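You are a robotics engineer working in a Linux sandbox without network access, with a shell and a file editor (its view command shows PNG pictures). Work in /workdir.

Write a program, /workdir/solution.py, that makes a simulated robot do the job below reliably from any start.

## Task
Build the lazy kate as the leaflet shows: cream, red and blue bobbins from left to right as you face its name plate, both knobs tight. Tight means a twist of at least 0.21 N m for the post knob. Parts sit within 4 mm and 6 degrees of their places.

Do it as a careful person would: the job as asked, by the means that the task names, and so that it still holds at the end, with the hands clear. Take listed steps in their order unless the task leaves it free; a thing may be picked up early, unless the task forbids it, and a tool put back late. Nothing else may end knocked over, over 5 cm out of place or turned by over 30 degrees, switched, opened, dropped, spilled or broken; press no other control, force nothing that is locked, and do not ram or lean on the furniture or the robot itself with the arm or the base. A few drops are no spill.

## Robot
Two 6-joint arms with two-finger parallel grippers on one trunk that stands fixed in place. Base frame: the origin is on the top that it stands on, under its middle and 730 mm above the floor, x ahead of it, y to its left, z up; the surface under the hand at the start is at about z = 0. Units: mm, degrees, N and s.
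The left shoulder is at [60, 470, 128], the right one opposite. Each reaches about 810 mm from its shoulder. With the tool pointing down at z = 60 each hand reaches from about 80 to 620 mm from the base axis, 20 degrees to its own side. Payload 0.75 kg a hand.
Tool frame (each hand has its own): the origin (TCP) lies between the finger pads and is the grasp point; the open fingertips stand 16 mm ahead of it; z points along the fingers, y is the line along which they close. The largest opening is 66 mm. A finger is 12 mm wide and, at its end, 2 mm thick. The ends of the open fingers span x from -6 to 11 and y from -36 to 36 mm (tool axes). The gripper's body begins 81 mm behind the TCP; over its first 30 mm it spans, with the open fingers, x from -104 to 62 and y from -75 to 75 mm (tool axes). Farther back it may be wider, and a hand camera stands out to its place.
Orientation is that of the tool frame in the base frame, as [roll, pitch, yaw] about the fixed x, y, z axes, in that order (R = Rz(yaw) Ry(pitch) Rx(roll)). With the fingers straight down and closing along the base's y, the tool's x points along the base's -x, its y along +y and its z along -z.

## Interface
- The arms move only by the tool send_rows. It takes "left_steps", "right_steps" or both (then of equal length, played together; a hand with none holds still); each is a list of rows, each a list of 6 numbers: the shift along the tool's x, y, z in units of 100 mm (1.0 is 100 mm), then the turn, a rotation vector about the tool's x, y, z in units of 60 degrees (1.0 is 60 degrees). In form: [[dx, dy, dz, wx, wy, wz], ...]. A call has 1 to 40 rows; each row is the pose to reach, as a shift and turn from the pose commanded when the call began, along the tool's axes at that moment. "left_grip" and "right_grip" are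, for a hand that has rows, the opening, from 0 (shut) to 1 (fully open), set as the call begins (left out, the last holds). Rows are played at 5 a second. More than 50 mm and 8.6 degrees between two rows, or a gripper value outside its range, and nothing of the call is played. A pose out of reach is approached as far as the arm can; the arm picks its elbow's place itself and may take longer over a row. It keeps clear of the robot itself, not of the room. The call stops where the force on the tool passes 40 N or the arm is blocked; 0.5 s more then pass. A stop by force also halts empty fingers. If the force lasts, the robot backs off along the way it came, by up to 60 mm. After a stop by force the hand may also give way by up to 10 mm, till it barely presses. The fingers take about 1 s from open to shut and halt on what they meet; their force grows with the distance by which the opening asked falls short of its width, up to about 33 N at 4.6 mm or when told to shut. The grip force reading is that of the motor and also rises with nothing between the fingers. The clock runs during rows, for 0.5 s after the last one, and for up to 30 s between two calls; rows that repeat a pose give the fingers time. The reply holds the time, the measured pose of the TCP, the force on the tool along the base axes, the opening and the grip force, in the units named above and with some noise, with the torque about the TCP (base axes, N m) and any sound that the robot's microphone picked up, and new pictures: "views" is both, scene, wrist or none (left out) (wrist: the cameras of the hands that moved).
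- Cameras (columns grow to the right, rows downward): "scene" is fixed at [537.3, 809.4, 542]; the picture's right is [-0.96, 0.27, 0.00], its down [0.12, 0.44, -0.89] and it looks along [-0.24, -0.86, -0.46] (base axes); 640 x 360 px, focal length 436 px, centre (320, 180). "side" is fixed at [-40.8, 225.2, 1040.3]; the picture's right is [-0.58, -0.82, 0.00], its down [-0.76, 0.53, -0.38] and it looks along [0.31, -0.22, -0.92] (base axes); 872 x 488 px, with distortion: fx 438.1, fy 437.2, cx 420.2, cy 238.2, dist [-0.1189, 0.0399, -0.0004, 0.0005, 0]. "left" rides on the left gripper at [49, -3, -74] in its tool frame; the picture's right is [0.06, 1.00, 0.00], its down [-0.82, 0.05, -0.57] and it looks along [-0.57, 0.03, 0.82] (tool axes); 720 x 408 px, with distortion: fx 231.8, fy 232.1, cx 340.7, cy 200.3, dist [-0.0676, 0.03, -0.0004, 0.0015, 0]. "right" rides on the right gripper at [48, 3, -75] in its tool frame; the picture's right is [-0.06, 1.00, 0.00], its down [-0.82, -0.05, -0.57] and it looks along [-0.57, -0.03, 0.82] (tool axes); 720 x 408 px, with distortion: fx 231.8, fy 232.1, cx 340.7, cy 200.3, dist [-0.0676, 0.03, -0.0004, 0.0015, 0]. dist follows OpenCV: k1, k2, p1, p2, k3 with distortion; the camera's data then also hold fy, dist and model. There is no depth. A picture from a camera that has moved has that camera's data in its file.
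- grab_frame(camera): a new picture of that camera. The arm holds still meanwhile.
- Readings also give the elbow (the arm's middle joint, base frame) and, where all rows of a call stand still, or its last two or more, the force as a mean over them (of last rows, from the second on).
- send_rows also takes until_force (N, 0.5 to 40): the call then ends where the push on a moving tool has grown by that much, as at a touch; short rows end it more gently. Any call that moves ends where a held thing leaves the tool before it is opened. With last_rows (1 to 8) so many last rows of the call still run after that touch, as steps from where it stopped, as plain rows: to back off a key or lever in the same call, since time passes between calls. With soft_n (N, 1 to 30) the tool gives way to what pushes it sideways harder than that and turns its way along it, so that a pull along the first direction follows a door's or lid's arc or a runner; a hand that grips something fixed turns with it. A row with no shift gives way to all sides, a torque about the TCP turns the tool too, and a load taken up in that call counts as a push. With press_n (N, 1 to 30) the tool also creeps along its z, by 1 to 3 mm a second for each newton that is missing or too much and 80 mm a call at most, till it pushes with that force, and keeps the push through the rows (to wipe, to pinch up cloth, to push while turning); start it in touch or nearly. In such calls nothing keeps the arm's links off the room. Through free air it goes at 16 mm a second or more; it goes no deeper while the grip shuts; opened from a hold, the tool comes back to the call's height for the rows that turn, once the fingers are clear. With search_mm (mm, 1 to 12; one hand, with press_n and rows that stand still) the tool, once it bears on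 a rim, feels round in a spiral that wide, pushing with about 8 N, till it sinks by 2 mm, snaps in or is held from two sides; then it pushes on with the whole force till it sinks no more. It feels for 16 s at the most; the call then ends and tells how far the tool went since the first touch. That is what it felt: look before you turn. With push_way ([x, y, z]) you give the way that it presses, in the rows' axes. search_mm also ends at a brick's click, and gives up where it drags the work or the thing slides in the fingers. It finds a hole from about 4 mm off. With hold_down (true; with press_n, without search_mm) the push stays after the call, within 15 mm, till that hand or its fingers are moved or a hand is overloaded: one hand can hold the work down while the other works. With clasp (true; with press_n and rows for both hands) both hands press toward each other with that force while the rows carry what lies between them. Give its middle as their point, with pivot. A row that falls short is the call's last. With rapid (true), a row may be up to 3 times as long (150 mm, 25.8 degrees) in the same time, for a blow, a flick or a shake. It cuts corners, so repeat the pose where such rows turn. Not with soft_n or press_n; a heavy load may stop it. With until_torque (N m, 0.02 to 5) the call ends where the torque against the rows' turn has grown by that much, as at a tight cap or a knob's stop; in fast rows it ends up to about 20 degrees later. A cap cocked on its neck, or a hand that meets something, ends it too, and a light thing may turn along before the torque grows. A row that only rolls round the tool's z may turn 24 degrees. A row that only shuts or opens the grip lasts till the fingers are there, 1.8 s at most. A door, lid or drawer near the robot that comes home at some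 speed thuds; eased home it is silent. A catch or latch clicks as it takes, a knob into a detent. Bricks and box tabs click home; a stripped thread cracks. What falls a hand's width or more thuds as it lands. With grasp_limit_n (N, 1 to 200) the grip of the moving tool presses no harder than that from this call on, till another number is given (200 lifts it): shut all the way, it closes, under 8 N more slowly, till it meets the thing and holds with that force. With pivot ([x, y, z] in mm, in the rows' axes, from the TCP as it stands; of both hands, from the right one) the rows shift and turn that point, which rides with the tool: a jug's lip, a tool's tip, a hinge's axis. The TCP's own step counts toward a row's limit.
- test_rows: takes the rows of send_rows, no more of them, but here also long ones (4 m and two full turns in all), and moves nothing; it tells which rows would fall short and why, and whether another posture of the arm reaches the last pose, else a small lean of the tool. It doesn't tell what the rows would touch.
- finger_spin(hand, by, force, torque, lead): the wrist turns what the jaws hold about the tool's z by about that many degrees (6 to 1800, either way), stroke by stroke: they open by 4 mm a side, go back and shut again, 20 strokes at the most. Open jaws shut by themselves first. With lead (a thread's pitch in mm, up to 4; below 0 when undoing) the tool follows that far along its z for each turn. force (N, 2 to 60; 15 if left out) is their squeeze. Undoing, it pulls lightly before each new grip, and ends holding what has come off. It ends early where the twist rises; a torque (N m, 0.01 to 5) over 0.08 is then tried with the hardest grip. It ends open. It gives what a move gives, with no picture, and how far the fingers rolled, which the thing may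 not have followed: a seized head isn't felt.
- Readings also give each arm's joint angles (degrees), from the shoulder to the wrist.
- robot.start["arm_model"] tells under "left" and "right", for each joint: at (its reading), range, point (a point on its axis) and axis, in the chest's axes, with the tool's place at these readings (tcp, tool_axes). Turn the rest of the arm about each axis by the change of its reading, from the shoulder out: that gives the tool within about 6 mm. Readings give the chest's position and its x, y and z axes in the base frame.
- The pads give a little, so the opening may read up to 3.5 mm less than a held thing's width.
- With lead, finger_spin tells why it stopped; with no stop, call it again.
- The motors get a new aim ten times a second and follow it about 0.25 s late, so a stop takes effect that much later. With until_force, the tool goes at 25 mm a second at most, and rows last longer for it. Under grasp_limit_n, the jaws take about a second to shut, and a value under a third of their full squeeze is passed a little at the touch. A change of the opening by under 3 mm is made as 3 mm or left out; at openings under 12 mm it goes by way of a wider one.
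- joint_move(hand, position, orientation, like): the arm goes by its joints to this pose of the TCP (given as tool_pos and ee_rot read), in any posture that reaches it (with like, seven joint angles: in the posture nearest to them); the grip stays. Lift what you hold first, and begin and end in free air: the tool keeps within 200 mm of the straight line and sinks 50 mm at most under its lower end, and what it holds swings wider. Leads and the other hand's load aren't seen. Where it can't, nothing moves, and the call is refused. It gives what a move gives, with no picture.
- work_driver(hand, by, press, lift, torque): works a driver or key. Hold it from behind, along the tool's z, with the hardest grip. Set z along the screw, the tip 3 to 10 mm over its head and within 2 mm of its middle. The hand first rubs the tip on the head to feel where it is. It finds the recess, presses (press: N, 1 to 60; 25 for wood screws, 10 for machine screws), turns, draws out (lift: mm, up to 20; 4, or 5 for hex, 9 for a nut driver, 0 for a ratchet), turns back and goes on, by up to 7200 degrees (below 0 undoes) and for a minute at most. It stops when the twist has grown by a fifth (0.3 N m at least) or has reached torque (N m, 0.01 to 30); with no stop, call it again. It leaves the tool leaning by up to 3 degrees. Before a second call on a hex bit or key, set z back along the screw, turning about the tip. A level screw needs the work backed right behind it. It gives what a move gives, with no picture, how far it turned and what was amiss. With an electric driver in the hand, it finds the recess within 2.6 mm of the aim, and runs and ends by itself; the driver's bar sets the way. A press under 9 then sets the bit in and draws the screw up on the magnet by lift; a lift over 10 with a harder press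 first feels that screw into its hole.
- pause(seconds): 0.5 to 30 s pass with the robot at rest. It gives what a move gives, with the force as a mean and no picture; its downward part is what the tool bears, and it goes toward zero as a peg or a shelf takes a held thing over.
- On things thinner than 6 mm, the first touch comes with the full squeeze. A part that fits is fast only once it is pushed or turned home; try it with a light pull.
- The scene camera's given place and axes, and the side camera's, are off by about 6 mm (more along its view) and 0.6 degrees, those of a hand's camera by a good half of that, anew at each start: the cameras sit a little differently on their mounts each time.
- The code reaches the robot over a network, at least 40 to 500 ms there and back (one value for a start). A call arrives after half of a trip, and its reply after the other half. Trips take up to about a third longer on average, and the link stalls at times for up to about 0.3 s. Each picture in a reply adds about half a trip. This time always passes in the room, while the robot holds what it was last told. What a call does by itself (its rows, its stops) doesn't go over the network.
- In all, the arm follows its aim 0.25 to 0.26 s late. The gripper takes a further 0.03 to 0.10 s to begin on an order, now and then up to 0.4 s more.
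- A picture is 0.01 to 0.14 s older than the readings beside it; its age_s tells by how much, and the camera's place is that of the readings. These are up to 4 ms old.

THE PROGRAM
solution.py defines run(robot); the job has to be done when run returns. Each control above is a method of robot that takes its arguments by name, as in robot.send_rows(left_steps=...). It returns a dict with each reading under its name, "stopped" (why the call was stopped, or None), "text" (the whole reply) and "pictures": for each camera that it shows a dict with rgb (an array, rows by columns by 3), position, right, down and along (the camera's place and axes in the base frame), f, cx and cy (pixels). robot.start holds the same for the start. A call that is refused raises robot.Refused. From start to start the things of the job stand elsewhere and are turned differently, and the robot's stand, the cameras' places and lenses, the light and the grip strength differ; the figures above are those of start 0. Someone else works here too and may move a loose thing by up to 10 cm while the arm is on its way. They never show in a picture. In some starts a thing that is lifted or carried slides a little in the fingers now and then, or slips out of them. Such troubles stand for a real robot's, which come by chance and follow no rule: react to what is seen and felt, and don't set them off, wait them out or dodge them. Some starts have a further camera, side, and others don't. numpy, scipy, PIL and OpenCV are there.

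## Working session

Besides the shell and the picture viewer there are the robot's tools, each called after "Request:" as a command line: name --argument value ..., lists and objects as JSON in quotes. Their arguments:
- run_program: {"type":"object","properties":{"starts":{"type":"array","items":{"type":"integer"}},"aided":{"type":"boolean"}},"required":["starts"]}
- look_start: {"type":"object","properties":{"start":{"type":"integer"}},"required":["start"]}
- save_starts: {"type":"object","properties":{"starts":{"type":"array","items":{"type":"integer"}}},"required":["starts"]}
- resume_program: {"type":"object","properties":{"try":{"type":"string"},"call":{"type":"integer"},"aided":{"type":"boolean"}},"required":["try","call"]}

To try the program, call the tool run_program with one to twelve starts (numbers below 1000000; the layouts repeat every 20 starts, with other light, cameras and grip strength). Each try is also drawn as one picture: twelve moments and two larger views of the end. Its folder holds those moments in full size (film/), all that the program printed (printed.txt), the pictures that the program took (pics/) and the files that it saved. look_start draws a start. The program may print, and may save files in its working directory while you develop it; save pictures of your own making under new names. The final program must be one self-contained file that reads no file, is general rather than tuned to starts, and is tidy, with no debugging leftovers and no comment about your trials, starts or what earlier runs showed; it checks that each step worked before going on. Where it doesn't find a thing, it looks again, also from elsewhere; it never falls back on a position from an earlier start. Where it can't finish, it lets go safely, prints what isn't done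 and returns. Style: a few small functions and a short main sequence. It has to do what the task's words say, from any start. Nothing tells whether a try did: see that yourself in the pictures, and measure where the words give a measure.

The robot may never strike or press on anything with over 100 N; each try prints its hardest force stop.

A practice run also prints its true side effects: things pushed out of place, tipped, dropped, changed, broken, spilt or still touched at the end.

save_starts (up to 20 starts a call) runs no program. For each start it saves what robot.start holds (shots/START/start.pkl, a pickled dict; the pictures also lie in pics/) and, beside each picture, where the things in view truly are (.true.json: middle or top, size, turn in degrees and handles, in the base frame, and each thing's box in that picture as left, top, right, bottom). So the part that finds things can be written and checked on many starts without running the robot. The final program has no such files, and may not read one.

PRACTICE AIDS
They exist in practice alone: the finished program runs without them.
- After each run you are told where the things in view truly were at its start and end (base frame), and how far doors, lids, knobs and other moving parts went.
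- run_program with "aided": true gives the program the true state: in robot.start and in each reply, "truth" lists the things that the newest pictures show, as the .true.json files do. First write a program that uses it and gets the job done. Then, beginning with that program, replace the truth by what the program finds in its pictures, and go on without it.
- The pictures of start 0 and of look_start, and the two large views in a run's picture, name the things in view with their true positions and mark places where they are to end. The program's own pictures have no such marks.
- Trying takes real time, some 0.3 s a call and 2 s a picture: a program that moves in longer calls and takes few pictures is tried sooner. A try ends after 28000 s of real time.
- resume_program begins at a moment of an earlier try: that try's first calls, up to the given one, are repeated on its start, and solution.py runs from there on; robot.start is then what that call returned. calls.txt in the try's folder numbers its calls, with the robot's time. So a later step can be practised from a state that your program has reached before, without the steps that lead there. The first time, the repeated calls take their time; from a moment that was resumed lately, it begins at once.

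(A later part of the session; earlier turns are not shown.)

Request:
run_program --starts '[2]' --aided true

```text
start 2: the program ran to its end; ended at 25 s after 12 calls; force stops 0; side effects: none; picture: runs/002_start2/film.png
truly, at the start (base frame, mm): steel rod middle [395.0, -205.0, 86.0], turned -90.0 degrees; brake whorl middle [440.0, -261.0, 14.0], turned 174.0 degrees; cream yarn bobbin middle [290.0, 315.0, 55.0], turned -90.0 degrees; steel rod middle [395.0, -265.0, 86.0], turned -90.0 degrees; brake whorl middle [422.0, -389.0, 14.0], turned 65.0 degrees; red yarn bobbin middle [385.0, 298.0, 55.0], turned 46.0 degrees; steel rod middle [395.0, -325.0, 86.0], turned -90.0 degrees; brake whorl middle [263.0, -372.0, 14.0], turned 65.0 degrees; blue yarn bobbin middle [440.0, 405.0, 55.0], turned 83.0 degrees; post middle [225.0, 250.0, 91.0], turned -90.0 degrees; post middle [225.0, -210.0, 91.0], turned -90.0 degrees; top rail middle [430.0, 20.0, 22.0], turned -90.0 degrees; post knob middle [223.0, 398.0, 18.0], turned -114.0 degrees; post knob middle [332.0, -332.0, 18.0], turned 165.0 degrees; lazy kate base middle [305.0, 20.0, 26.0], turned -90.0 degrees; lazy kate kit board middle [335.0, 20.0, 19.0], turned -90.0 degrees
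truly, at the end (base frame, mm): steel rod middle [395.0, -205.0, 86.0], turned -90.0 degrees; brake whorl middle [440.0, -261.0, 14.0], turned 174.0 degrees; cream yarn bobbin middle [290.0, 315.0, 55.0], turned -90.0 degrees; steel rod middle [395.0, -265.0, 86.0], turned -90.0 degrees; brake whorl middle [422.0, -389.0, 14.0], turned 65.0 degrees; red yarn bobbin middle [385.0, 298.0, 55.0], turned 46.0 degrees; steel rod middle [395.0, -325.0, 86.0], turned -90.0 degrees; brake whorl middle [263.0, -372.0, 14.0], turned 65.0 degrees; blue yarn bobbin middle [440.0, 405.0, 55.0], turned 83.0 degrees; post middle [225.0, 250.0, 91.0], turned -90.0 degrees; post middle [225.0, -210.0, 91.0], turned -90.0 degrees; top rail middle [430.0, 20.0, 22.0], turned -90.0 degrees; post knob middle [223.0, 398.0, 18.0], turned -114.0 degrees; post knob middle [332.0, -332.0, 18.0], turned 165.0 degrees; lazy kate base middle [305.0, 20.0, 26.0], turned -90.0 degrees; lazy kate kit board middle [335.0, 20.0, 19.0], turned -90.0 degrees
': 0, 'foot_top_z': [9.0, 19.0]}, {'name': 'red yarn bobbin', 'centre': [385.0, 298.0, 55.0], 'size': [55.0, 55.0, 92.0], 'yaw': 46.0, 'tilt': 0, 'foot_top_z': [9.0, 101.0]}, {'name': 'steel rod', 'centre': [395.0, -325.0, 86.0], 'size': [8.0, 8.0, 154.0], 'yaw': -90.0, 'tilt': 0, 'foot_top_z': [9.0, 163.0]}, {'name': 'brake whorl', 'centre': [263.0, -372.0, 14.0], 'size': [36.0, 34.0, 10.0], 'yaw': 65.0, 'tilt': 0, 'foot_top_z': [9.0, 19.0]}, {'name': 'blue yarn bobbin', 'centre': [440.0, 405.0, 55.0], 'size': [55.0, 55.0, 92.0], 'yaw': 83.0, 'tilt': 0, 'foot_top_z': [9.0, 101.0]}, {'name': 'post', 'centre': [225.0, 250.0, 91.0], 'size': [22.0, 22.0, 159.0], 'yaw': -90.0, 'tilt': 0, 'foot_top_z': [11.0, 170.0]}, {'name': 'post', 'centre': [225.0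, -210.0, 91.0], 'size': [22.0, 22.0, 159.0], 'yaw': -90.0, 'tilt': 0, 'foot_top_z': [11.0, 170.0]}, {'name': 'top rail', 'centre': [430.0, 20.0, 22.0], 'size': [300.0, 26.0, 14.0], 'yaw': -90.0, 'tilt': 0, 'foot_top_z': [15.0, 29.0]}, {'name': 'post knob', 'centre': [223.0, 398.0, 18.0], 'size': [28.0, 28.0, 18.0], 'yaw': -114.0, 'tilt': 0, 'foot_top_z': [9.0, 27.0]}, {'name': 'post knob', 'centre': [332.0, -332.0, 18.0], 'size': [28.0, 28.0, 18.0], 'yaw': 165.0, 'tilt': 0, 'foot_top_z': [9.0, 27.0]}, {'name': 'lazy kate leaflet', 'centre': [621.0, 20.0, 213.0], 'size': [420.0, 193.0, 265.0], 'yaw': -90.0, 'tilt': 0, 'foot_top_z': [80.0, 345.0]}, {'name': 'lazy kate base', 'centre': [305.0, 20.0, 26.0], 'size': [310.0, 110.0, 33.0], 'yaw': -90.0, 'tilt': 0, 'foot_top_z': [9.0, 42.0]}]}
left cmd [500. 110. 300.] got [460.6, 91.1, 287.0] [-0.36 -2.3   0.36] [-1.9, 1.2, -0.1] None
left cmd [500. -20. 300.] got [458.9, 89.9, 283.6] [ 0.  -1.7  0.2] [-0.9, 2.1, -0.3] None
left cmd [450. 110. 220.] got [412.3, 218.5, 196.4] [ 0.38 -1.4   0.24] [2.7, -3.3, 1.2] None
left cmd [450. -20. 220.] got [410.1, 90.1, 201.6] [ 0.09 -1.8  -0.16] [-2.6, 2.9, -1.7] None
left cmd [300.  20. 250.] got [262.7, 127.4, 220.6] [ 0.55 -1.8  -0.25] [1.9, -3.3, 1.7] None
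left cmd [300.  20. 120.] got [265.9, 127.1, 101.0] [-0.64 -2.5   0.18] [0.0, -0.5, 1.0] None
left cmd [200.  20.  80.] got [167.9, 128.7, 50.2] [ 0.6  -2.1   0.01] [1.0, -2.5, -0.4] None
left cmd [300. 100. 280.] got [259.4, 209.2, 250.0] [ 0.8  -1.7   0.11] [-0.6, -0.9, -1.4] None
left cmd [300. 300. 280.] got [260.4, 409.3, 257.4] [-0.92 -2.6   0.2 ] [0.6, -0.7, 1.4] None
right cmd [ 300. -260.  260.] got [299.0, -261.2, 259.2] [ 0.18 -0.2   0.02] [-1.5, -1.6, -1.5] None
```

```bash
cd /workdir/runs/002_start2; ls . pics; cut -c1-400 printed.txt | head -40; cat calls.txt | cut -c1-200
```

```text
.:
calls.txt
film
film.png
pics
printed.txt
solution.py

pics:
000_left.json
000_left.png
000_right.json
000_right.png
000_scene.json
000_scene.png
000_side.json
000_side.png
002_left.json
002_left.png
003_left.json
003_left.png
005_left.json
005_left.png
006_left.json
006_left.png
007_left.json
007_left.png
009_left.json
009_left.png
010_left.json
010_left.png
011_left.json
011_left.png
014_left.json
014_left.png
016_right.json
016_right.png
right cmd [ 250. -300.  300.] got [252.8, -298.7, 300.5] [ 0.2 -0.2 -0.1] [2.3, 2.0, 0.8] None
left cmd [400.  60. 260.] got [398.4, 61.8, 261.2] [ 0.18  0.4  -0.22] [-2.5, 4.6, -1.1] None
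time: 4.3
left_tool_pos: [398.4, 61.8, 261.2]
left_ee_rot: [179.8, 24.6, 179.7]
left_ft_force: [-2.5, 4.6, -1.1]
left_mean force: [-2.26, 3.5, -1.56]
left_wrist_torque: [0.0, 0.09, 0.02]
left_opening: 66.0
left_finger_force: 0.1
left_joint angles: [58.0, 27.5, 0.0, 47.9, -20.7, 91.0, 54.8]
left_elbow: [161.0, 308.1, 367.1]
right_tool_pos: [252.5, -299.0, 300.3]
right_ee_rot: [179.8, 0.1, 179.9]
right_ft_force: [1.4, 1.5, 1.2]
right_mean force: [1.49, 1.33, 1.76]
right_wrist_torque: [0.02, -0.06, 0.01]
right_opening: 66.0
right_finger_force: 0.2
right_joint angles: [41.6, -17.9, 0.0, 94.8, 0.1, 102.9, 41.7]
right_elbow: [34.1, -493.0, 432.1]
left joints allow a turn about the tool's z of: [230.0, -120.0]
chest position: [0.0, 0.2, 128.1]
chest axes: [[1.0, 0.0, 0.0], [0.0, 1.0, 0.0], [0.0, 0.0, 1.0]]
{'stopped': None, 'time': 4.3, 'left_tool_pos': [398.4, 61.8, 261.2], 'left_ee_rot': [179.8, 24.6, 179.7], 'left_ft_force': [-2.5, 4.6, -1.1], 'left_mean force': [-2.26, 3.5, -1.56], 'left_wrist_torque': [0.0, 0.09, 0.02], 'left_opening': 66.0, 'left_finger_force': 0.1, 'left_joint angles': [58.0, 27.5, 0.0, 47.9, -20.7, 91.0, 54.8], 'left_elbow': [161.0, 308.1, 367.1], 'right_tool_pos': [252.5, -
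left cmd [500. 110. 300.] got [460.6, 91.1, 287.0] [-0.36 -2.3   0.36] [-1.9, 1.2, -0.1] None
left cmd [500. -20. 300.] got [458.9, 89.9, 283.6] [ 0.  -1.7  0.2] [-0.9, 2.1, -0.3] None
left cmd [450. 110. 220.] got [412.3, 218.5, 196.4] [ 0.38 -1.4   0.24] [2.7, -3.3, 1.2] None
left cmd [450. -20. 220.] got [410.1, 90.1, 201.6] [ 0.09 -1.8  -0.16] [-2.6, 2.9, -1.7] None
left cmd [300.  20. 250.] got [262.7, 127.4, 220.6] [ 0.55 -1.8  -0.25] [1.9, -3.3, 1.7] None
left cmd [300.  20. 120.] got [265.9, 127.1, 101.0] [-0.64 -2.5   0.18] [0.0, -0.5, 1.0] None
left cmd [200.  20.  80.] got [167.9, 128.7, 50.2] [ 0.6  -2.1   0.01] [1.0, -2.5, -0.4] None
left cmd [300. 100. 280.] got [259.4, 209.2, 250.0] [ 0.8  -1.7   0.11] [-0.6, -0.9, -1.4] None
left cmd [300. 300. 280.] got [260.4, 409.3, 257.4] [-0.92 -2.6   0.2 ] [0.6, -0.7, 1.4] None
right cmd [ 300. -260.  260.] got [299.0, -261.2, 259.2] [ 0.18 -0.2   0.02] [-1.5, -1.6, -1.5] None
1 2.5 s send_rows
2 4.3 s send_rows
3 5.7 s send_rows
4 6.7 s send_rows
5 9.2 s send_rows
6 11.3 s send_rows
7 13.9 s send_rows
8 16.1 s send_rows
9 18.0 s send_rows
10 20.8 s send_rows
11 23.3 s send_rows
12 25.2 s send_rows
```

```bash
cd /workdir/runs/002_start2/pics; python3 -c "
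import cv2,numpy as np
ims=[cv2.imread(f'{n}_left.png')[::-1,::-1] for n in ['002','003','006','007']]
cv2.imwrite('/tmp/a.png',np.vstack([np.hstack(ims[:2]),np.hstack(ims[2:])]))
"
```

```text
(no output)
```

View /tmp/a.png

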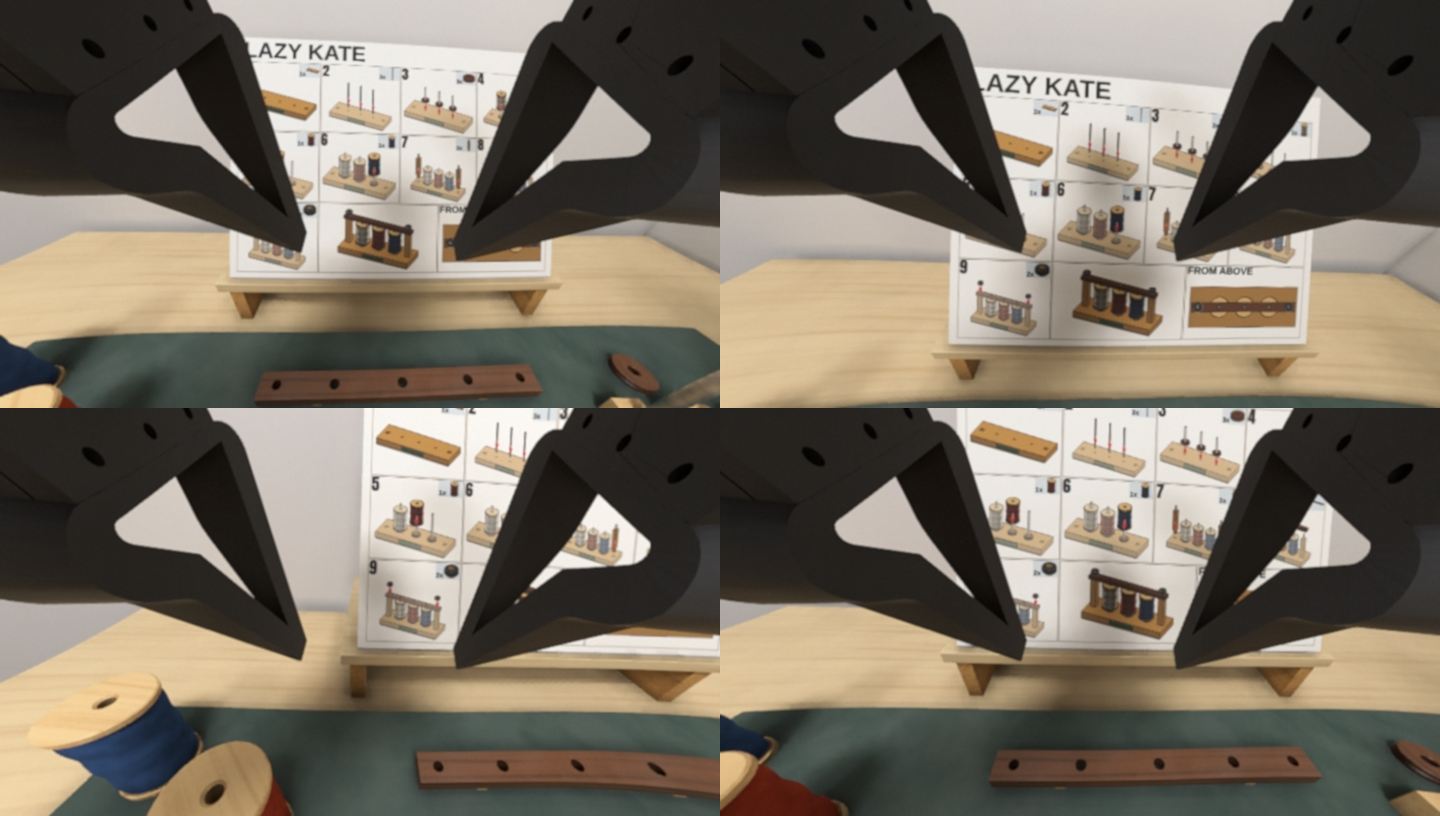

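```bash
cd /workdir/runs/002_start2/pics; python3 -c "
import cv2,numpy as np
ims=[cv2.imread(f'{n}.png')[::-1,::-1] for n in ['009_left','010_left','011_left','014_left','016_right','000_left']]
cv2.imwrite('/tmp/a.png',np.vstack([np.hstack(ims[:2]),np.hstack(ims[2:4]),np.hstack(ims[4:])]))
"
```

```text
(no output)
```

View /tmp/a.png

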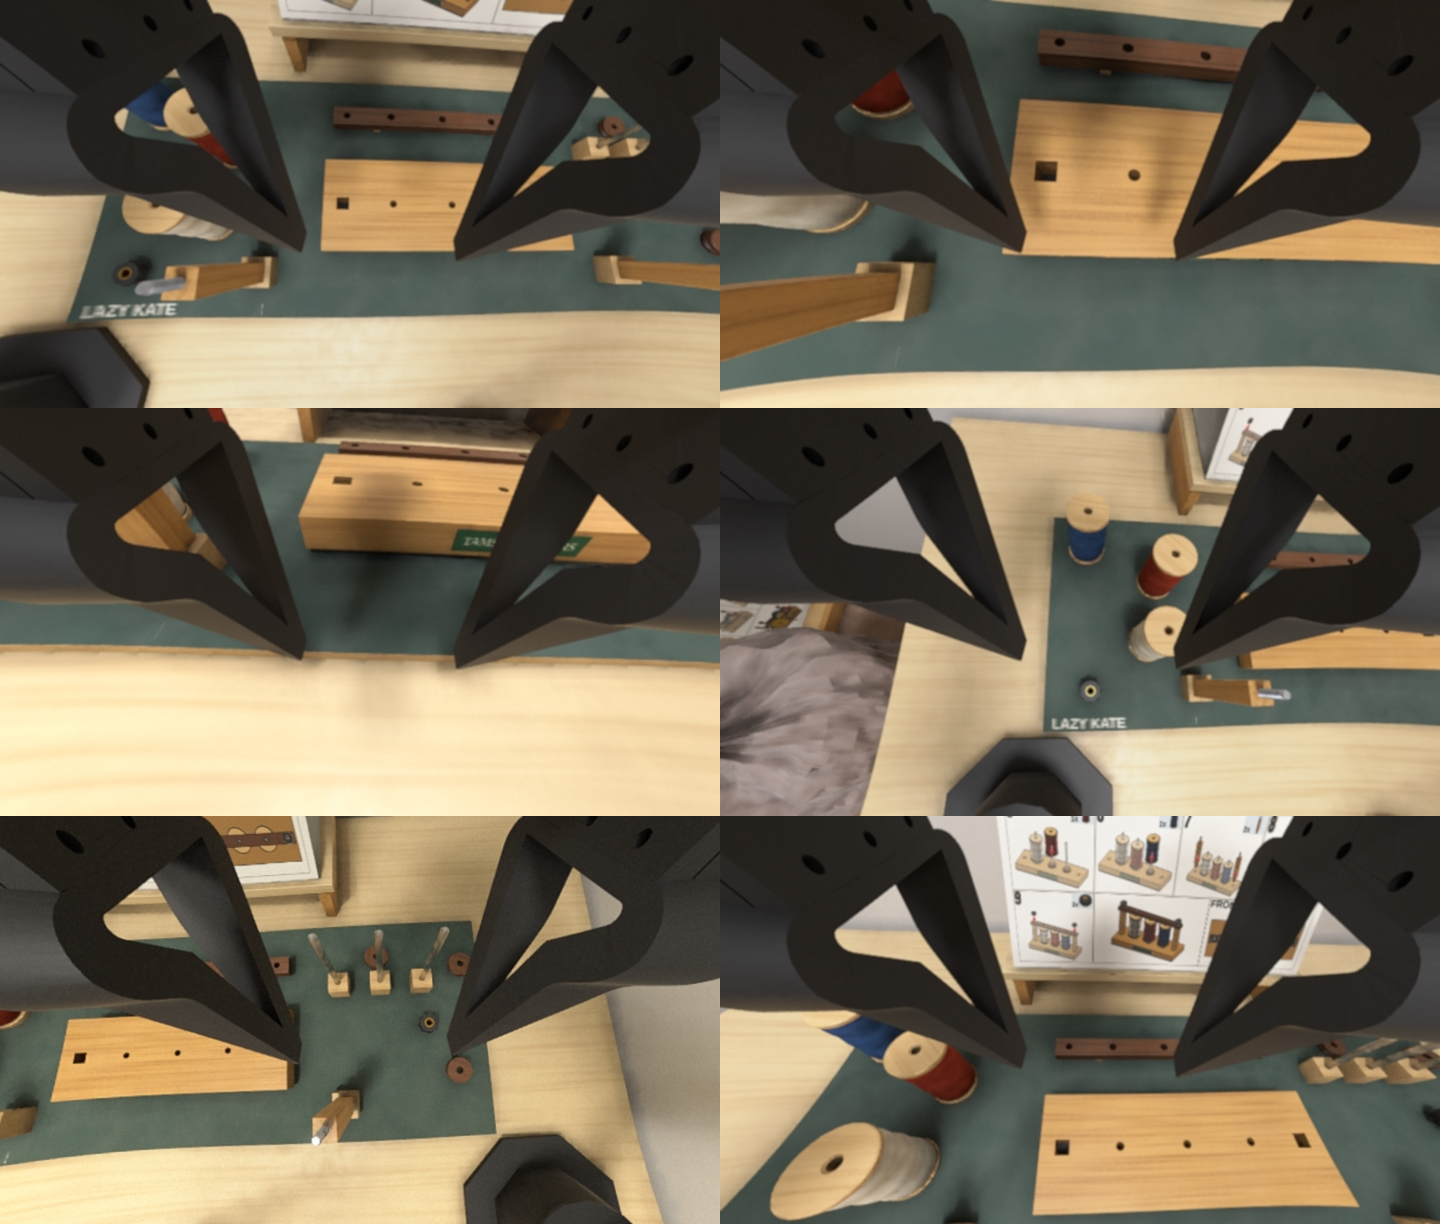

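Request:
save_starts --starts '[20,21,24,26,32,33,41,53,1001,1013,1006,1004,5008,5009,77712,77714,123457,999998,500003,500011]'

```text
shots/20: start.pkl, pics/000_scene.true.json, pics/000_right.true.json, pics/000_left.true.json, pics/000_side.true.json
shots/21: start.pkl, pics/000_scene.true.json, pics/000_right.true.json, pics/000_left.true.json, pics/000_side.true.json
shots/24: start.pkl, pics/000_scene.true.json, pics/000_right.true.json, pics/000_left.true.json, pics/000_side.true.json
shots/26: start.pkl, pics/000_scene.true.json, pics/000_right.true.json, pics/000_left.true.json, pics/000_side.true.json
shots/32: start.pkl, pics/000_scene.true.json, pics/000_right.true.json, pics/000_left.true.json, pics/000_side.true.json
shots/33: start.pkl, pics/000_scene.true.json, pics/000_right.true.json, pics/000_left.true.json, pics/000_side.true.json
shots/41: start.pkl, pics/000_scene.true.json, pics/000_right.true.json, pics/000_left.true.json, pics/000_side.true.json
shots/53: start.pkl, pics/000_scene.true.json, pics/000_right.true.json, pics/000_left.true.json, pics/000_side.true.json
shots/1001: start.pkl, pics/000_scene.true.json, pics/000_right.true.json, pics/000_left.true.json, pics/000_side.true.json
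shots/1013: start.pkl, pics/000_scene.true.json, pics/000_right.true.json, pics/000_left.true.json, pics/000_side.true.json
shots/1006: start.pkl, pics/000_scene.true.json, pics/000_right.true.json, pics/000_left.true.json, pics/000_side.true.json
shots/1004: start.pkl, pics/000_scene.true.json, pics/000_right.true.json, pics/000_left.true.json, pics/000_side.true.json
shots/5008: start.pkl, pics/000_scene.true.json, pics/000_right.true.json, pics/000_left.true.json, pics/000_side.true.json
shots/5009: start.pkl, pics/000_scene.true.json, pics/000_right.true.json, pics/000_left.true.json, pics/000_side.true.json
shots/77712: start.pkl, pics/000_scene.true.json, pics/000_right.true.json, pics/000_left.true.json, pics/000_side.true.json
shots/77714: start.pkl, pics/000_scene.true.json, pics/000_right.true.json, pics/000_left.true.json, pics/000_side.true.json
shots/123457: start.pkl, pics/000_scene.true.json, pics/000_right.true.json, pics/000_left.true.json, pics/000_side.true.json
shots/999998: start.pkl, pics/000_scene.true.json, pics/000_right.true.json, pics/000_left.true.json, pics/000_side.true.json
shots/500003: start.pkl, pics/000_scene.true.json, pics/000_right.true.json, pics/000_left.true.json, pics/000_side.true.json
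shots/500011: start.pkl, pics/000_scene.true.json, pics/000_right.true.json, pics/000_left.true.json, pics/000_side.true.json
```

```bash
cd /workdir; cat > /tmp/lst.py <<'E'
import json,glob,pickle,os,numpy as np
def load(s):
    T={}
    for f in glob.glob(f'shots/{s}/pics/*.true.json'):
        for t in json.load(open(f))['things']:
            T[(t['name'],tuple(t['centre']))]=t
    return T,pickle.load(open(f'shots/{s}/start.pkl','rb'))
for s in sorted(int(d) for d in os.listdir('shots')):
    if s<20: continue
    T,st=load(s); T0,_=load(s%20)
    p=st['pictures']
    print(s,[k for k in T if k not in T0],list(p), p['left']['f'],p['left']['cx'],p['left']['rgb'].shape,p['left'].get('dist'),p['right']['f'], p['scene']['position'],p.get('side',{}).get('position'), st['arm_model']['left']['point'][0])
E
python3 /tmp/lst.py;  python3 -c "
import cv2,numpy as np,pickle
ims=[]
for s in [0,1,3,6,7,9,12,13,20,24,33,1006]:
    st=pickle.load(open(f'shots/{s}/start.pkl','rb'))
    ims.append(st['pictures']['right']['rgb'][::-1,::-1,::-1])
ims=[cv2.resize(i,(540,306),interpolation=cv2.INTER_AREA) for i in ims]
cv2.imwrite('/tmp/a.png',np.vstack([np.hstack(ims[i:i+3]) for i in range(0,12,3)]))
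"
```

```text
20 [] ['scene', 'right', 'left', 'side'] 231.8 340.7 (408, 720, 3) [-0.0676  0.03   -0.0004  0.0015  0.    ] 231.8 [524.6 826.8 510.5] [  38.9 -137.8 1077.9] [60.0, 470.0, -48.0]
21 [] ['scene', 'right', 'left', 'side'] 231.8 340.7 (408, 720, 3) [-0.0676  0.03   -0.0004  0.0015  0.    ] 231.8 [596.7 960.4 516.9] [ -75.3  -61.4 1508.4] [60.0, 470.0, -48.0]
24 [] ['scene', 'right', 'left', 'side'] 231.8 340.7 (408, 720, 3) [-0.0676  0.03   -0.0004  0.0015  0.    ] 231.8 [564.4 824.2 506.9] [ 121.8  -60.1 1097. ] [60.0, 470.0, -48.0]
26 [] ['scene', 'right', 'left', 'side'] 231.8 340.7 (408, 720, 3) [-0.0676  0.03   -0.0004  0.0015  0.    ] 231.8 [ 21.1 958.9 351.5] [ 536.9  -37.1 1078.9] [60.0, 470.0, -48.0]
32 [] ['scene', 'right', 'left', 'side'] 231.8 340.7 (408, 720, 3) [-0.0676  0.03   -0.0004  0.0015  0.    ] 231.8 [ 507.  1132.8  400.2] [ -94.6 -263.2 1418.3] [60.0, 470.0, -48.0]
33 [] ['scene', 'right', 'left', 'side'] 231.8 340.7 (408, 720, 3) [-0.0676  0.03   -0.0004  0.0015  0.    ] 231.8 [-893.2 1232.   616.1] [ 282.2  -70.5 1138.3] [60.0, 470.0, -48.0]
41 [] ['scene', 'right', 'left', 'side'] 231.8 340.7 (408, 720, 3) [-0.0676  0.03   -0.0004  0.0015  0.    ] 231.8 [ 569.9 1010.4  382.9] [-187.8  -65.3 1475.1] [60.0, 470.0, -48.0]
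53 [] ['scene', 'right', 'left', 'side'] 231.8 340.7 (408, 720, 3) [-0.0676  0.03   -0.0004  0.0015  0.    ] 231.8 [268.1 969.2 406.8] [ -14.7 -505.3  927.4] [60.0, 470.0, -48.0]
1001 [] ['scene', 'right', 'left', 'side'] 231.8 340.7 (408, 720, 3) [-0.0676  0.03   -0.0004  0.0015  0.    ] 231.8 [ 256.7 1403.6  470.6] [  69.9 -176.4 1156.6] [60.0, 470.0, -48.0]
1004 [] ['scene', 'right', 'left', 'side'] 231.8 340.7 (408, 720, 3) [-0.0676  0.03   -0.0004  0.0015  0.    ] 231.8 [536.9 839.7 492.9] [ 125.3 -181.6 1077.6] [60.0, 470.0, -48.0]
1006 [] ['scene', 'right', 'left', 'side'] 231.8 340.7 (408, 720, 3) [-0.0676  0.03   -0.0004  0.0015  0.    ] 231.8 [ 60.3 936.1 479.7] [ 255.9  -30.7 1125.6] [60.0, 470.0, -48.0]
1013 [] ['scene', 'right', 'left', 'side'] 231.8 340.7 (408, 720, 3) [-0.0676  0.03   -0.0004  0.0015  0.    ] 231.8 [-170.5 1223.9  543.8] [ 355.2   18.9 1139.2] [60.0, 470.0, -48.0]
5008 [] ['scene', 'right', 'left', 'side'] 231.8 340.7 (408, 720, 3) [-0.0676  0.03   -0.0004  0.0015  0.    ] 231.8 [544.7 819.5 437.5] [  86.6 -290.5 1053.2] [60.0, 470.0, -48.0]
5009 [] ['scene', 'right', 'left', 'side'] 231.8 340.7 (408, 720, 3) [-0.0676  0.03   -0.0004  0.0015  0.    ] 231.8 [572.1 865.  417.1] [ -39.8 -391.3 1394.1] [60.0, 470.0, -48.0]
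77712 [] ['scene', 'right', 'left', 'side'] 231.8 340.7 (408, 720, 3) [-0.0676  0.03   -0.0004  0.0015  0.    ] 231.8 [ 197.2 1105.7  612.6] [  56.9 -119.8 1105.1] [60.0, 470.0, -48.0]
77714 [] ['scene', 'right', 'left', 'side'] 231.8 340.7 (408, 720, 3) [-0.0676  0.03   -0.0004  0.0015  0.    ] 231.8 [ 58.5 905.5 455. ] [ 429.   113.  1072.3] [60.0, 470.0, -48.0]
123457 [] ['scene', 'right', 'left', 'side'] 231.8 340.7 (408, 720, 3) [-0.0676  0.03   -0.0004  0.0015  0.    ] 231.8 [267.9 905.8 372.8] [ -13.1  152.7 1058.4] [60.0, 470.0, -48.0]
500003 [] ['scene', 'right', 'left', 'side'] 231.8 340.7 (408, 720, 3) [-0.0676  0.03   -0.0004  0.0015  0.    ] 231.8 [591.4 803.2 466.1] [  81.  -293.4 1058.2] [60.0, 470.0, -48.0]
500011 [] ['scene', 'right', 'left', 'side'] 231.8 340.7 (408, 720, 3) [-0.0676  0.03   -0.0004  0.0015  0.    ] 231.8 [596.5 897.3 417.4] [-126.2  716.  1234.9] [60.0, 470.0, -48.0]
999998 [] ['scene', 'right', 'left', 'side'] 231.8 340.7 (408, 720, 3) [-0.0676  0.03   -0.0004  0.0015  0.    ] 231.8 [-262.1  695.6  547.7] [ -51.9  -53.7 1441.8] [60.0, 470.0, -48.0]
```

View /tmp/a.png

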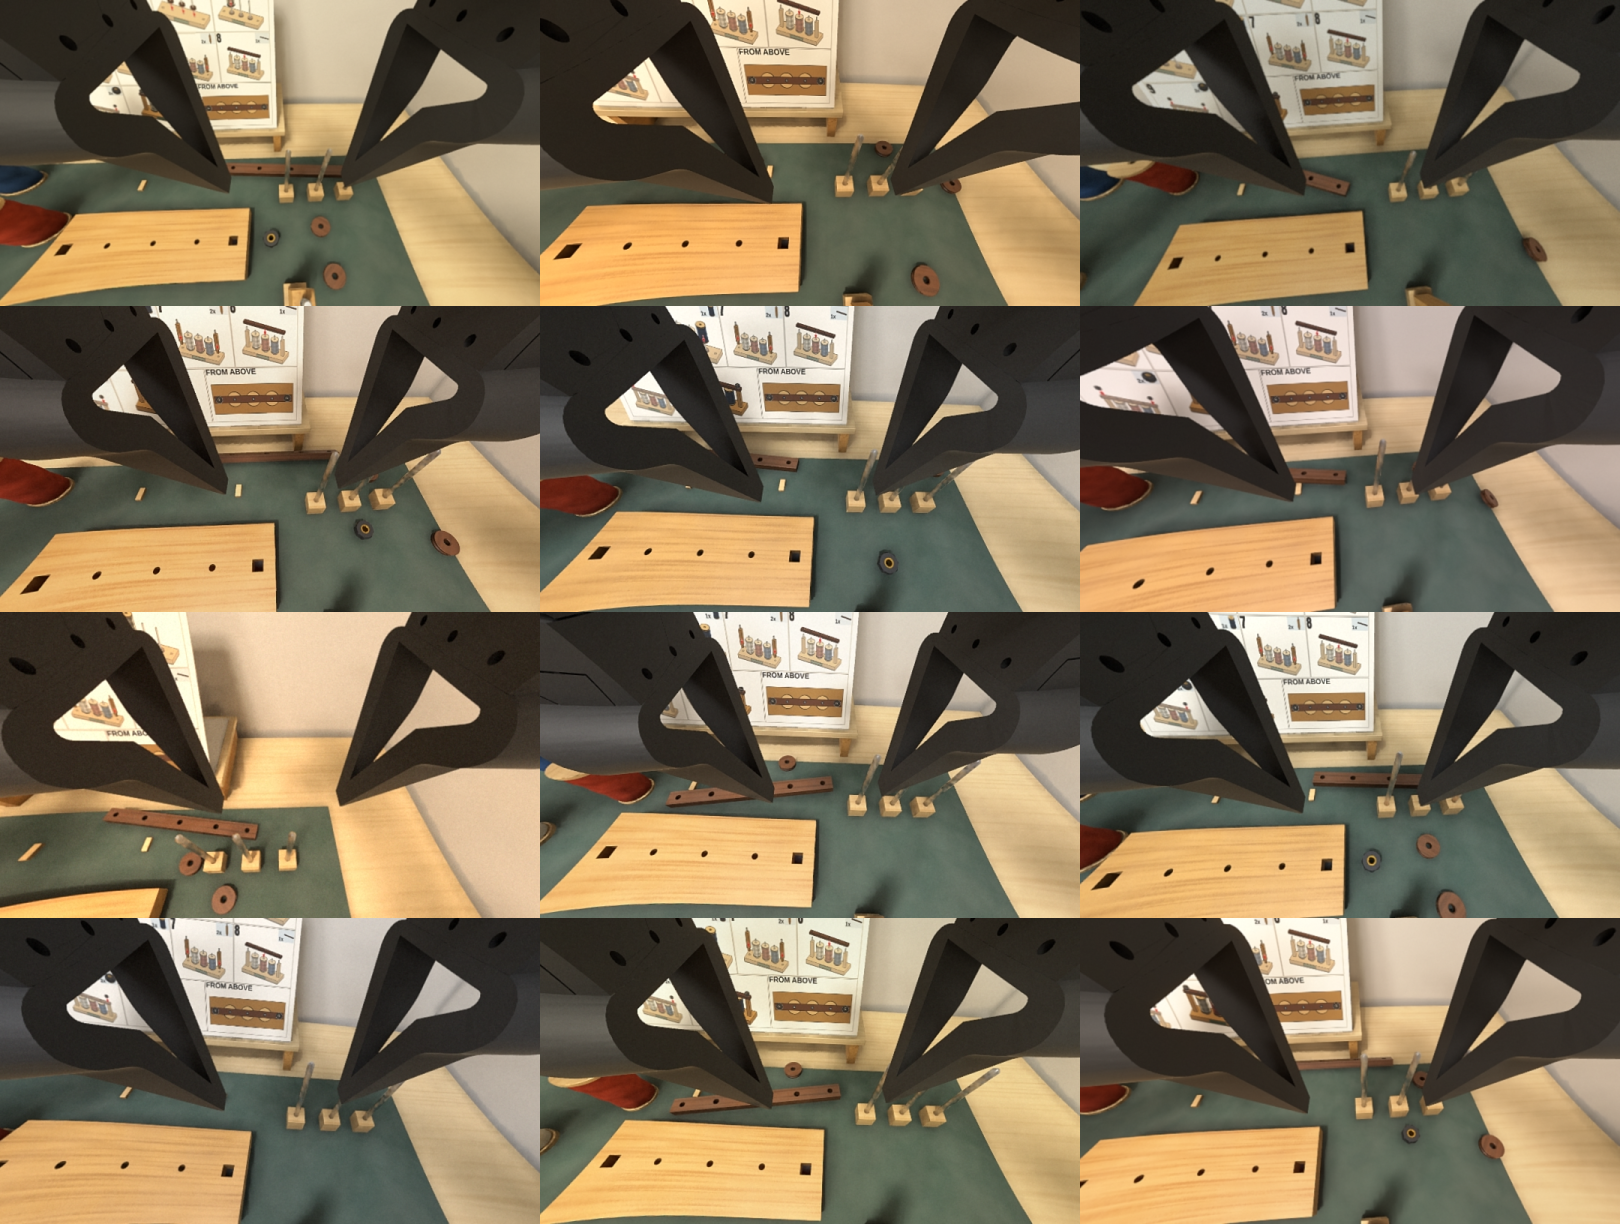

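```bash
cd /workdir/dev; cat > base0.py <<'E'
import numpy as np, pickle, cv2
from scipy.spatial.transform import Rotation as Rot
np.set_printoptions(precision=2, suppress=True, linewidth=200)
def rpy(a): return Rot.from_euler('xyz', a, degrees=True).as_matrix()
def rv(w): return Rot.from_rotvec(w, degrees=True).as_matrix()
def vr(R): return Rot.from_matrix(R).as_rotvec(degrees=True)
def ori(az=0, tilt=0):
    return rv([0, 0, az]) @ rv([0, -tilt, 0]) @ np.diag([-1., 1, -1])
SH = {'left': np.array([60, 470, 128.]), 'right': np.array([60, -470, 128.])}
def ik(side, p, R):
    w = p - 199.7 * R[:, 2] - SH[side]
    a = np.arctan2(w[1], w[0]); d = np.linalg.norm(w)
    if d > 600: return None
    el = np.arcsin(w[2] / d)
    up = el + np.arccos((305.9**2 + d*d - 300**2) / (2*305.9*d))
    fo = el - np.arccos((300**2 + d*d - 305.9**2) / (2*300*d))
    F = rv([0, 0, np.degrees(a)]) @ rv([0, -np.degrees(fo), 0])
    M = F.T @ R @ np.array([[0, 0, -1.], [0, 1, 0], [1, 0, 0]])
    e = Rot.from_matrix(M).as_euler('XYX', degrees=True)
    q1 = 90 - 11.31 - np.degrees(up)
    return np.array([np.degrees(a), q1, 90 - q1 - np.degrees(fo), e[0], e[1], e[2]])

class Log:
    def __init__(s, robot):
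        s._r = robot; s.start = robot.start; s.Refused = robot.Refused; s.log = [('start', {}, s._strip(robot.start))]
    def _strip(s, r):
        r = dict(r)
        if r.get('pictures'):
            r['pictures'] = {c: {k: v for k, v in p.items() if k != 'rgb'} for c, p in r['pictures'].items()}
        return r
    def __getattr__(s, n):
        f = getattr(s._r, n)
        def g(**kw):
            r = f(**kw); s.log.append((n, kw, s._strip(r))); return r
        return g
    def note(s, **kw): s.log[-1][2].setdefault('note', {}).update(kw)
    def save(s): pickle.dump(s.log, open('log.pkl', 'wb'))

class Arm:
    def __init__(s, robot, name):
        s.robot, s.n = robot, name
        s.p = np.array(robot.start[name + '_tool_pos'], float); s.R = rpy(robot.start[name + '_ee_rot'])
    def go(s, p, R=None, step=30, hold=2, say=True, grip=None, **kw):
        p = np.array(p, float); R = s.R if R is None else R
        q = ik(s.n, p, R)
        if q is None or q[4] > 124:
            print('unreachable', s.n, p, q); return None
        d = s.R.T @ (p - s.p); w = vr(s.R.T @ R)
        n = int(max(1, np.ceil(np.linalg.norm(d) / step), np.ceil(np.linalg.norm(w) / 7)))
        rows = [list(np.r_[d * k / n / 100, w * k / n / 60]) for k in range(1, n + 1)]
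        rows += [rows[-1]] * hold
        if grip is not None: kw[s.n + '_grip'] = grip
        r = s.robot.send_rows(**{s.n + '_steps': rows}, **kw)
        s.p, s.R = p, R
        s.robot.note(side=s.n, p=p, R=R)
        if say: print(s.n, 'cmd', p, 'err', r[s.n + '_tool_pos'] - p, vr(rpy(r[s.n + '_ee_rot']) @ R.T), 'F', r.get(s.n + '_mean force'), r['stopped'])
        return r
def run(robot):
    robot = Log(robot)
    try: main(robot)
    finally: robot.save()
E
cat > e1.py <<'E'
def main(robot):
    L, R = Arm(robot, 'left'), Arm(robot, 'right')
    rng = np.random.default_rng(1)
    for A, B, sg in ((L, R, 1), (R, L, -1)):
        B.go([250, -sg * 330, 280], ori(sg * 30, 0))
        A.go([280, sg * 150, 260], ori(0, 0))
        n = 0
        while n < 26:
            az = rng.uniform(-110, 20) * sg; t = rng.uniform(-15, 50); z = rng.uniform(215, 260)
            Rr = ori(az, t)
            look = ori(az, t + 15)[:, 2]
            p = np.array([305, 20 + sg * rng.uniform(-30, 100), 42]) - look * (z - 42) / -look[2]
            q = ik(A.n, p, Rr)
            if q is None or q[4] > 120 or q[4] < 25 or abs(q[3]) > 70 or p[0] < 170 or p[0] > 400 or abs(p[1]) > 380: continue
            A.go(p, Rr, views='wrist'); n += 1
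        # small steps
        p0 = np.array([305, 20 + sg * 60, 230.]); R0 = ori(-sg * 60, 15)
        A.go(p0 + [0, 0, 30], R0); A.go(p0, R0, views='wrist')
        for ax in range(3):
            for d in (1, 2, 3, 4, 6, 8, 7, 6, 5, 4, 2, 0):
                A.go(p0 + np.eye(3)[ax] * d, R0, views='wrist' if d in (8, 0) else 'none')
        for ax in range(3):
            for d in (6, 0, -6, 0):
                A.go(p0, rv(np.eye(3)[ax] * d) @ R0, views='wrist' if d == 0 else 'none')
        for g in (0.7, 0.4, 0.12, 0, 1):
            A.go(p0, R0, grip=g, hold=6, views='wrist')
        A.go([280, sg * 150, 280], ori(0, 0))
E
cat base0.py e1.py > ../solution.py; python3 -c "
exec(open('base0.py').read())
print(ik('left',np.array([398.4, 61.8, 261.2]),rpy([179.8, 24.6, 179.7])),[58.0, 27.5, 0.0, 47.9, -20.7, 91.0, 54.8])
print(ik('right',np.array([291.3, -199.4, 280.1]),rpy([-179.4, -0.5, -179.9])),[49.4, 0.8, 0.0, 79.1, 0.1, 100.9, 49.2])
"
```

```text
[-58.    27.45  47.83  20.72  91.08 -54.84] [58.0, 27.5, 0.0, 47.9, -20.7, 91.0, 54.8]
[ 49.48   0.64  79.28  -0.01 100.86  49.38] [49.4, 0.8, 0.0, 79.1, 0.1, 100.9, 49.2]
```

Request:
run_program --starts '[2,10]'

```text
start 2: the program ran to its end; ended at 309 s after 168 calls; force stops 0; side effects: none; picture: runs/004_start2/film.png
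truly, at the start (base frame, mm): steel rod middle [395.0, -205.0, 86.0], turned -90.0 degrees; brake whorl middle [440.0, -261.0, 14.0], turned 174.0 degrees; cream yarn bobbin middle [290.0, 315.0, 55.0], turned -90.0 degrees; steel rod middle [395.0, -265.0, 86.0], turned -90.0 degrees; brake whorl middle [422.0, -389.0, 14.0], turned 65.0 degrees; red yarn bobbin middle [385.0, 298.0, 55.0], turned 46.0 degrees; steel rod middle [395.0, -325.0, 86.0], turned -90.0 degrees; brake whorl middle [263.0, -372.0, 14.0], turned 65.0 degrees; blue yarn bobbin middle [440.0, 405.0, 55.0], turned 83.0 degrees; post middle [225.0, 250.0, 91.0], turned -90.0 degrees; post middle [225.0, -210.0, 91.0], turned -90.0 degrees; top rail middle [430.0, 20.0, 22.0], turned -90.0 degrees; post knob middle [223.0, 398.0, 18.0], turned -114.0 degrees; post knob middle [332.0, -332.0, 18.0], turned 165.0 degrees; lazy kate base middle [305.0, 20.0, 26.0], turned -90.0 degrees; lazy kate kit board middle [335.0, 20.0, 19.0], turned -90.0 degrees
truly, at the end (base frame, mm): steel rod middle [395.0, -205.0, 86.0], turned -90.0 degrees; brake whorl middle [440.0, -261.0, 14.0], turned 174.0 degrees; cream yarn bobbin middle [290.0, 315.0, 55.0], turned -90.0 degrees; steel rod middle [395.0, -265.0, 86.0], turned -90.0 degrees; brake whorl middle [422.0, -389.0, 14.0], turned 65.0 degrees; red yarn bobbin middle [385.0, 298.0, 55.0], turned 46.0 degrees; steel rod middle [395.0, -325.0, 86.0], turned -90.0 degrees; brake whorl middle [263.0, -372.0, 14.0], turned 65.0 degrees; blue yarn bobbin middle [440.0, 405.0, 55.0], turned 83.0 degrees; post middle [225.0, 250.0, 91.0], turned -90.0 degrees; post middle [225.0, -210.0, 91.0], turned -90.0 degrees; top rail middle [430.0, 20.0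, 22.0], turned -90.0 degrees; post knob middle [223.0, 398.0, 18.0], turned -114.0 degrees; post knob middle [332.0, -332.0, 18.0], turned 165.0 degrees; lazy kate base middle [305.0, 20.0, 26.0], turned -90.0 degrees; lazy kate kit board middle [335.0, 20.0, 19.0], turned -90.0 degrees
. -40. 238.] err [ -3.   27.6 -40. ] [  0.91  -1.1  -24.95] F [-0.36, -0.37, -1.9] None
right cmd [305. -40. 237.] err [ -2.8  27.7 -38.6] [  0.98  -1.16 -24.95] F [0.51, 1.23, -0.38] None
right cmd [305. -40. 236.] err [ -2.7  28.  -37.2] [  1.12  -1.16 -24.93] F [1.01, 2.13, 0.28] None
right cmd [305. -40. 235.] err [ -2.8  28.3 -35.9] [  1.2   -1.23 -24.93] F [1.42, 2.18, 0.11] None
right cmd [305. -40. 234.] err [ -2.6  28.8 -34.6] [  1.41  -1.29 -24.9 ] F [1.6, 3.49, 1.11] None
right cmd [305. -40. 232.] err [ -2.2  29.  -32.7] [  1.55  -1.29 -24.87] F [1.85, 3.6, 1.16] None
right cmd [305. -40. 230.] err [ -2.1  29.5 -32. ] [  1.69  -1.29 -24.84] F [1.58, 3.11, 1.12] None
right cmd [305. -40. 230.] err [ -3.   29.7 -36.3] [  1.19  -0.98 -24.79] F [1.89, 4.28, 0.89] None
right cmd [305. -40. 230.] err [ -3.1  26.2 -28. ] [  2.34  -1.62 -24.98] F [-1.53, -2.96, -1.1] None
right cmd [305. -40. 230.] err [ -3.3  26.5 -27.5] [  2.33  -1.5  -24.86] F [-1.7, -3.64, -1.75] None
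right cmd [305. -40. 230.] err [ -2.5  29.4 -36.2] [  1.19  -1.09 -24.8 ] F [2.05, 4.2, 0.73] None
right cmd [305. -40. 230.] err [ -1.7  28.4 -37.9] [  1.2   -1.02 -24.74] F [1.51, 2.57, 0.01] None
right cmd [305. -40. 230.] err [ -2.5  29.7 -35.9] [  1.39  -0.87 -24.62] F [2.05, 4.16, 1.12] None
right cmd [305. -40. 230.] err [ -3.6  30.2 -35.7] [  1.52  -1.12 -24.7 ] F [1.45, 3.55, 0.83] None
right cmd [305. -40. 230.] err [ -3.1  28.2 -39.3] [  0.87  -1.44 -24.73] F [0.66, 0.95, -0.77] None
right cmd [305. -40. 230.] err [ -2.3  29.9 -36.9] [  1.37  -1.37 -24.98] F [2.02, 4.13, 0.94] None
right cmd [305. -40. 230.] err [ -2.   27.4 -35.7] [  1.53  -0.87 -24.69] F [-0.49, -1.32, -1.25] None
right cmd [305. -40. 230.] err [ -3.3  26.8 -31.6] [  1.98  -1.21 -24.6 ] F [-1.07, -2.72, -1.69] None
right cmd [305. -40. 230.] err [ -3.7  29.7 -32.8] [  1.84  -1.42 -24.74] F [1.03, 2.41, 0.62] None
right cmd [305. -40. 230.] err [ -4.2  28.9 -32.6] [  1.7   -1.42 -24.67] F [0.1, 0.35, -0.42] None
right cmd [305. -40. 230.] err [ -4.   28.6 -32.6] [  1.76  -1.21 -24.71] F [0.79, 2.07, 0.43] None
right cmd [305. -40. 230.] err [ -3.3  28.2 -32.2] [  1.7   -1.42 -24.77] F [1.03, 2.26, 0.74] None
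right cmd [305. -40. 230.] err [ -3.8  28.7 -32.2] [  1.9   -1.21 -24.69] F [1.08, 2.88, 0.99] None
right cmd [305. -40. 230.] err [ -3.3  27.8 -32. ] [  1.64  -1.49 -24.7 ] F [0.51, 0.8, -0.11] None
right cmd [ 280. -150.  280.] err [-47.2  50.7 -37. ] [  2.11  -1.69 -24.27] F [1.28, 3.36, 0.86] None

start 10: the program ran to its end; ended at 285 s after 168 calls; force stops 0; side effects: none; picture: runs/004_start10/film.png
truly, at the start (base frame, mm): steel rod middle [395.0, -205.0, 86.0], turned -90.0 degrees; brake whorl middle [489.0, -43.0, 14.0], turned -37.0 degrees; cream yarn bobbin middle [290.0, 315.0, 55.0], turned -90.0 degrees; steel rod middle [395.0, -265.0, 86.0], turned -90.0 degrees; brake whorl middle [458.0, -243.0, 14.0], turned -105.0 degrees; red yarn bobbin middle [385.0, 257.0, 55.0], turned 144.0 degrees; steel rod middle [395.0, -325.0, 86.0], turned -90.0 degrees; brake whorl middle [270.0, -349.0, 14.0], turned -136.0 degrees; blue yarn bobbin middle [472.0, 344.0, 55.0], turned -116.0 degrees; post middle [225.0, 250.0, 91.0], turned -90.0 degrees; post middle [225.0, -210.0, 91.0], turned -90.0 degrees; top rail middle [430.0, 20.0, 22.0], turned -90.0 degrees; post knob middle [205.0, 402.0, 18.0], turned 85.0 degrees; post knob middle [187.0, -278.0, 18.0], turned -54.0 degrees; lazy kate base middle [305.0, 20.0, 26.0], turned -90.0 degrees; lazy kate kit board middle [335.0, 20.0, 19.0], turned -90.0 degrees
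truly, at the end (base frame, mm): steel rod middle [395.0, -205.0, 86.0], turned -90.0 degrees; brake whorl middle [489.0, -43.0, 14.0], turned -37.0 degrees; cream yarn bobbin middle [290.0, 315.0, 55.0], turned -90.0 degrees; steel rod middle [395.0, -265.0, 86.0], turned -90.0 degrees; brake whorl middle [458.0, -243.0, 14.0], turned -105.0 degrees; red yarn bobbin middle [385.0, 257.0, 55.0], turned 144.0 degrees; steel rod middle [395.0, -325.0, 86.0], turned -90.0 degrees; brake whorl middle [270.0, -349.0, 14.0], turned -136.0 degrees; blue yarn bobbin middle [472.0, 344.0, 55.0], turned -116.0 degrees; post middle [225.0, 250.0, 91.0], turned -90.0 degrees; post middle [225.0, -210.0, 91.0], turned -90.0 degrees; top rail middle [430.0, 20.0, 22.0], turned -90.0 degrees; post knob middle [205.0, 402.0, 18.0], turned 85.0 degrees; post knob middle [187.0, -278.0, 18.0], turned -54.0 degrees; lazy kate base middle [305.0, 20.0, 26.0], turned -90.0 degrees; lazy kate kit board middle [335.0, 20.0, 19.0], turned -90.0 degrees
-40. 238.] err [ -0.5  25.3 -38.7] [  0.83  -0.88 -24.23] F [0.22, -0.05, -1.73] None
right cmd [305. -40. 237.] err [ -0.5  25.4 -37.2] [  0.91  -0.95 -24.23] F [0.2, 0.86, -0.9] None
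right cmd [305. -40. 236.] err [ -0.5  25.6 -35.8] [  0.98  -1.02 -24.23] F [0.38, 1.6, -0.09] None
right cmd [305. -40. 235.] err [ -0.3  25.9 -34.4] [  1.12  -1.01 -24.2 ] F [0.56, 1.68, 0.1] None
right cmd [305. -40. 234.] err [ -0.1  26.5 -33.1] [  1.34  -1.08 -24.17] F [1.9, 3.29, 1.2] None
right cmd [305. -40. 232.] err [  0.1  27.  -31.4] [  1.55  -1.14 -24.14] F [1.56, 3.52, 1.08] None
right cmd [305. -40. 230.] err [  0.1  27.2 -30.6] [  1.69  -1.14 -24.11] F [1.39, 3.08, 1.11] None
right cmd [305. -40. 230.] err [  0.   26.7 -35.7] [  1.2   -1.11 -24.13] F [1.94, 3.62, 0.91] None
right cmd [305. -40. 230.] err [ -1.   23.6 -26.7] [  2.19  -1.34 -24.36] F [-1.69, -2.9, -1.15] None
right cmd [305. -40. 230.] err [ -0.6  23.7 -26.5] [  2.2   -1.49 -24.18] F [-1.53, -3.04, -1.21] None
right cmd [305. -40. 230.] err [  0.3  27.1 -35.3] [  1.2   -1.08 -24.1 ] F [1.61, 4.05, 0.78] None
right cmd [305. -40. 230.] err [  0.1  26.2 -36.4] [  1.14  -1.23 -24.38] F [0.36, 0.59, -1.4] None
right cmd [305. -40. 230.] err [ -0.8  27.9 -34.6] [  1.48  -1.07 -24.04] F [1.6, 2.89, 0.41] None
right cmd [305. -40. 230.] err [ -1.1  28.6 -32.3] [  1.59  -1.03 -23.66] F [1.54, 3.7, 0.79] None
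right cmd [305. -40. 230.] err [ -1.   26.2 -36.6] [  1.07  -1.22 -24.05] F [-0.09, -0.11, -1.39] None
right cmd [305. -40. 230.] err [ -0.1  28.3 -35.9] [  1.13  -1.18 -23.98] F [1.83, 3.95, 0.76] None
right cmd [305. -40. 230.] err [ -0.3  25.7 -35.3] [  1.13  -1.15 -24.13] F [-0.31, 0.2, -1.11] None
right cmd [305. -40. 230.] err [ -0.2  24.9 -29.7] [  1.85  -1.05 -23.9 ] F [-0.63, -1.88, -1.22] None
right cmd [305. -40. 230.] err [ -1.1  28.1 -32. ] [  1.65  -1.48 -24.1 ] F [1.37, 3.63, 1.02] None
right cmd [305. -40. 230.] err [ -0.8  27.2 -32.1] [  1.62  -1.21 -24.14] F [0.75, 1.94, 0.32] None
right cmd [305. -40. 230.] err [ -0.8  27.1 -31.9] [  1.62  -1.21 -24.14] F [0.35, 0.51, -0.42] None
right cmd [305. -40. 230.] err [ -0.7  27.2 -32.4] [  1.63  -1.21 -24.04] F [0.64, 1.26, -0.09] None
right cmd [305. -40. 230.] err [ -1.   26.8 -32. ] [  1.49  -1.21 -24.07] F [-0.32, -0.5, -0.93] None
right cmd [305. -40. 230.] err [ -0.8  27.  -31.4] [  1.7   -1.27 -24.14] F [0.22, 0.38, -0.38] None
right cmd [ 280. -150.  280.] err [-44.4  47.2 -36.5] [  1.76  -1.4  -23.68] F [0.95, 2.97, 0.87] None
```

```bash
ls /workdir/runs
```

```text
002_start2
004_start10
004_start2
```

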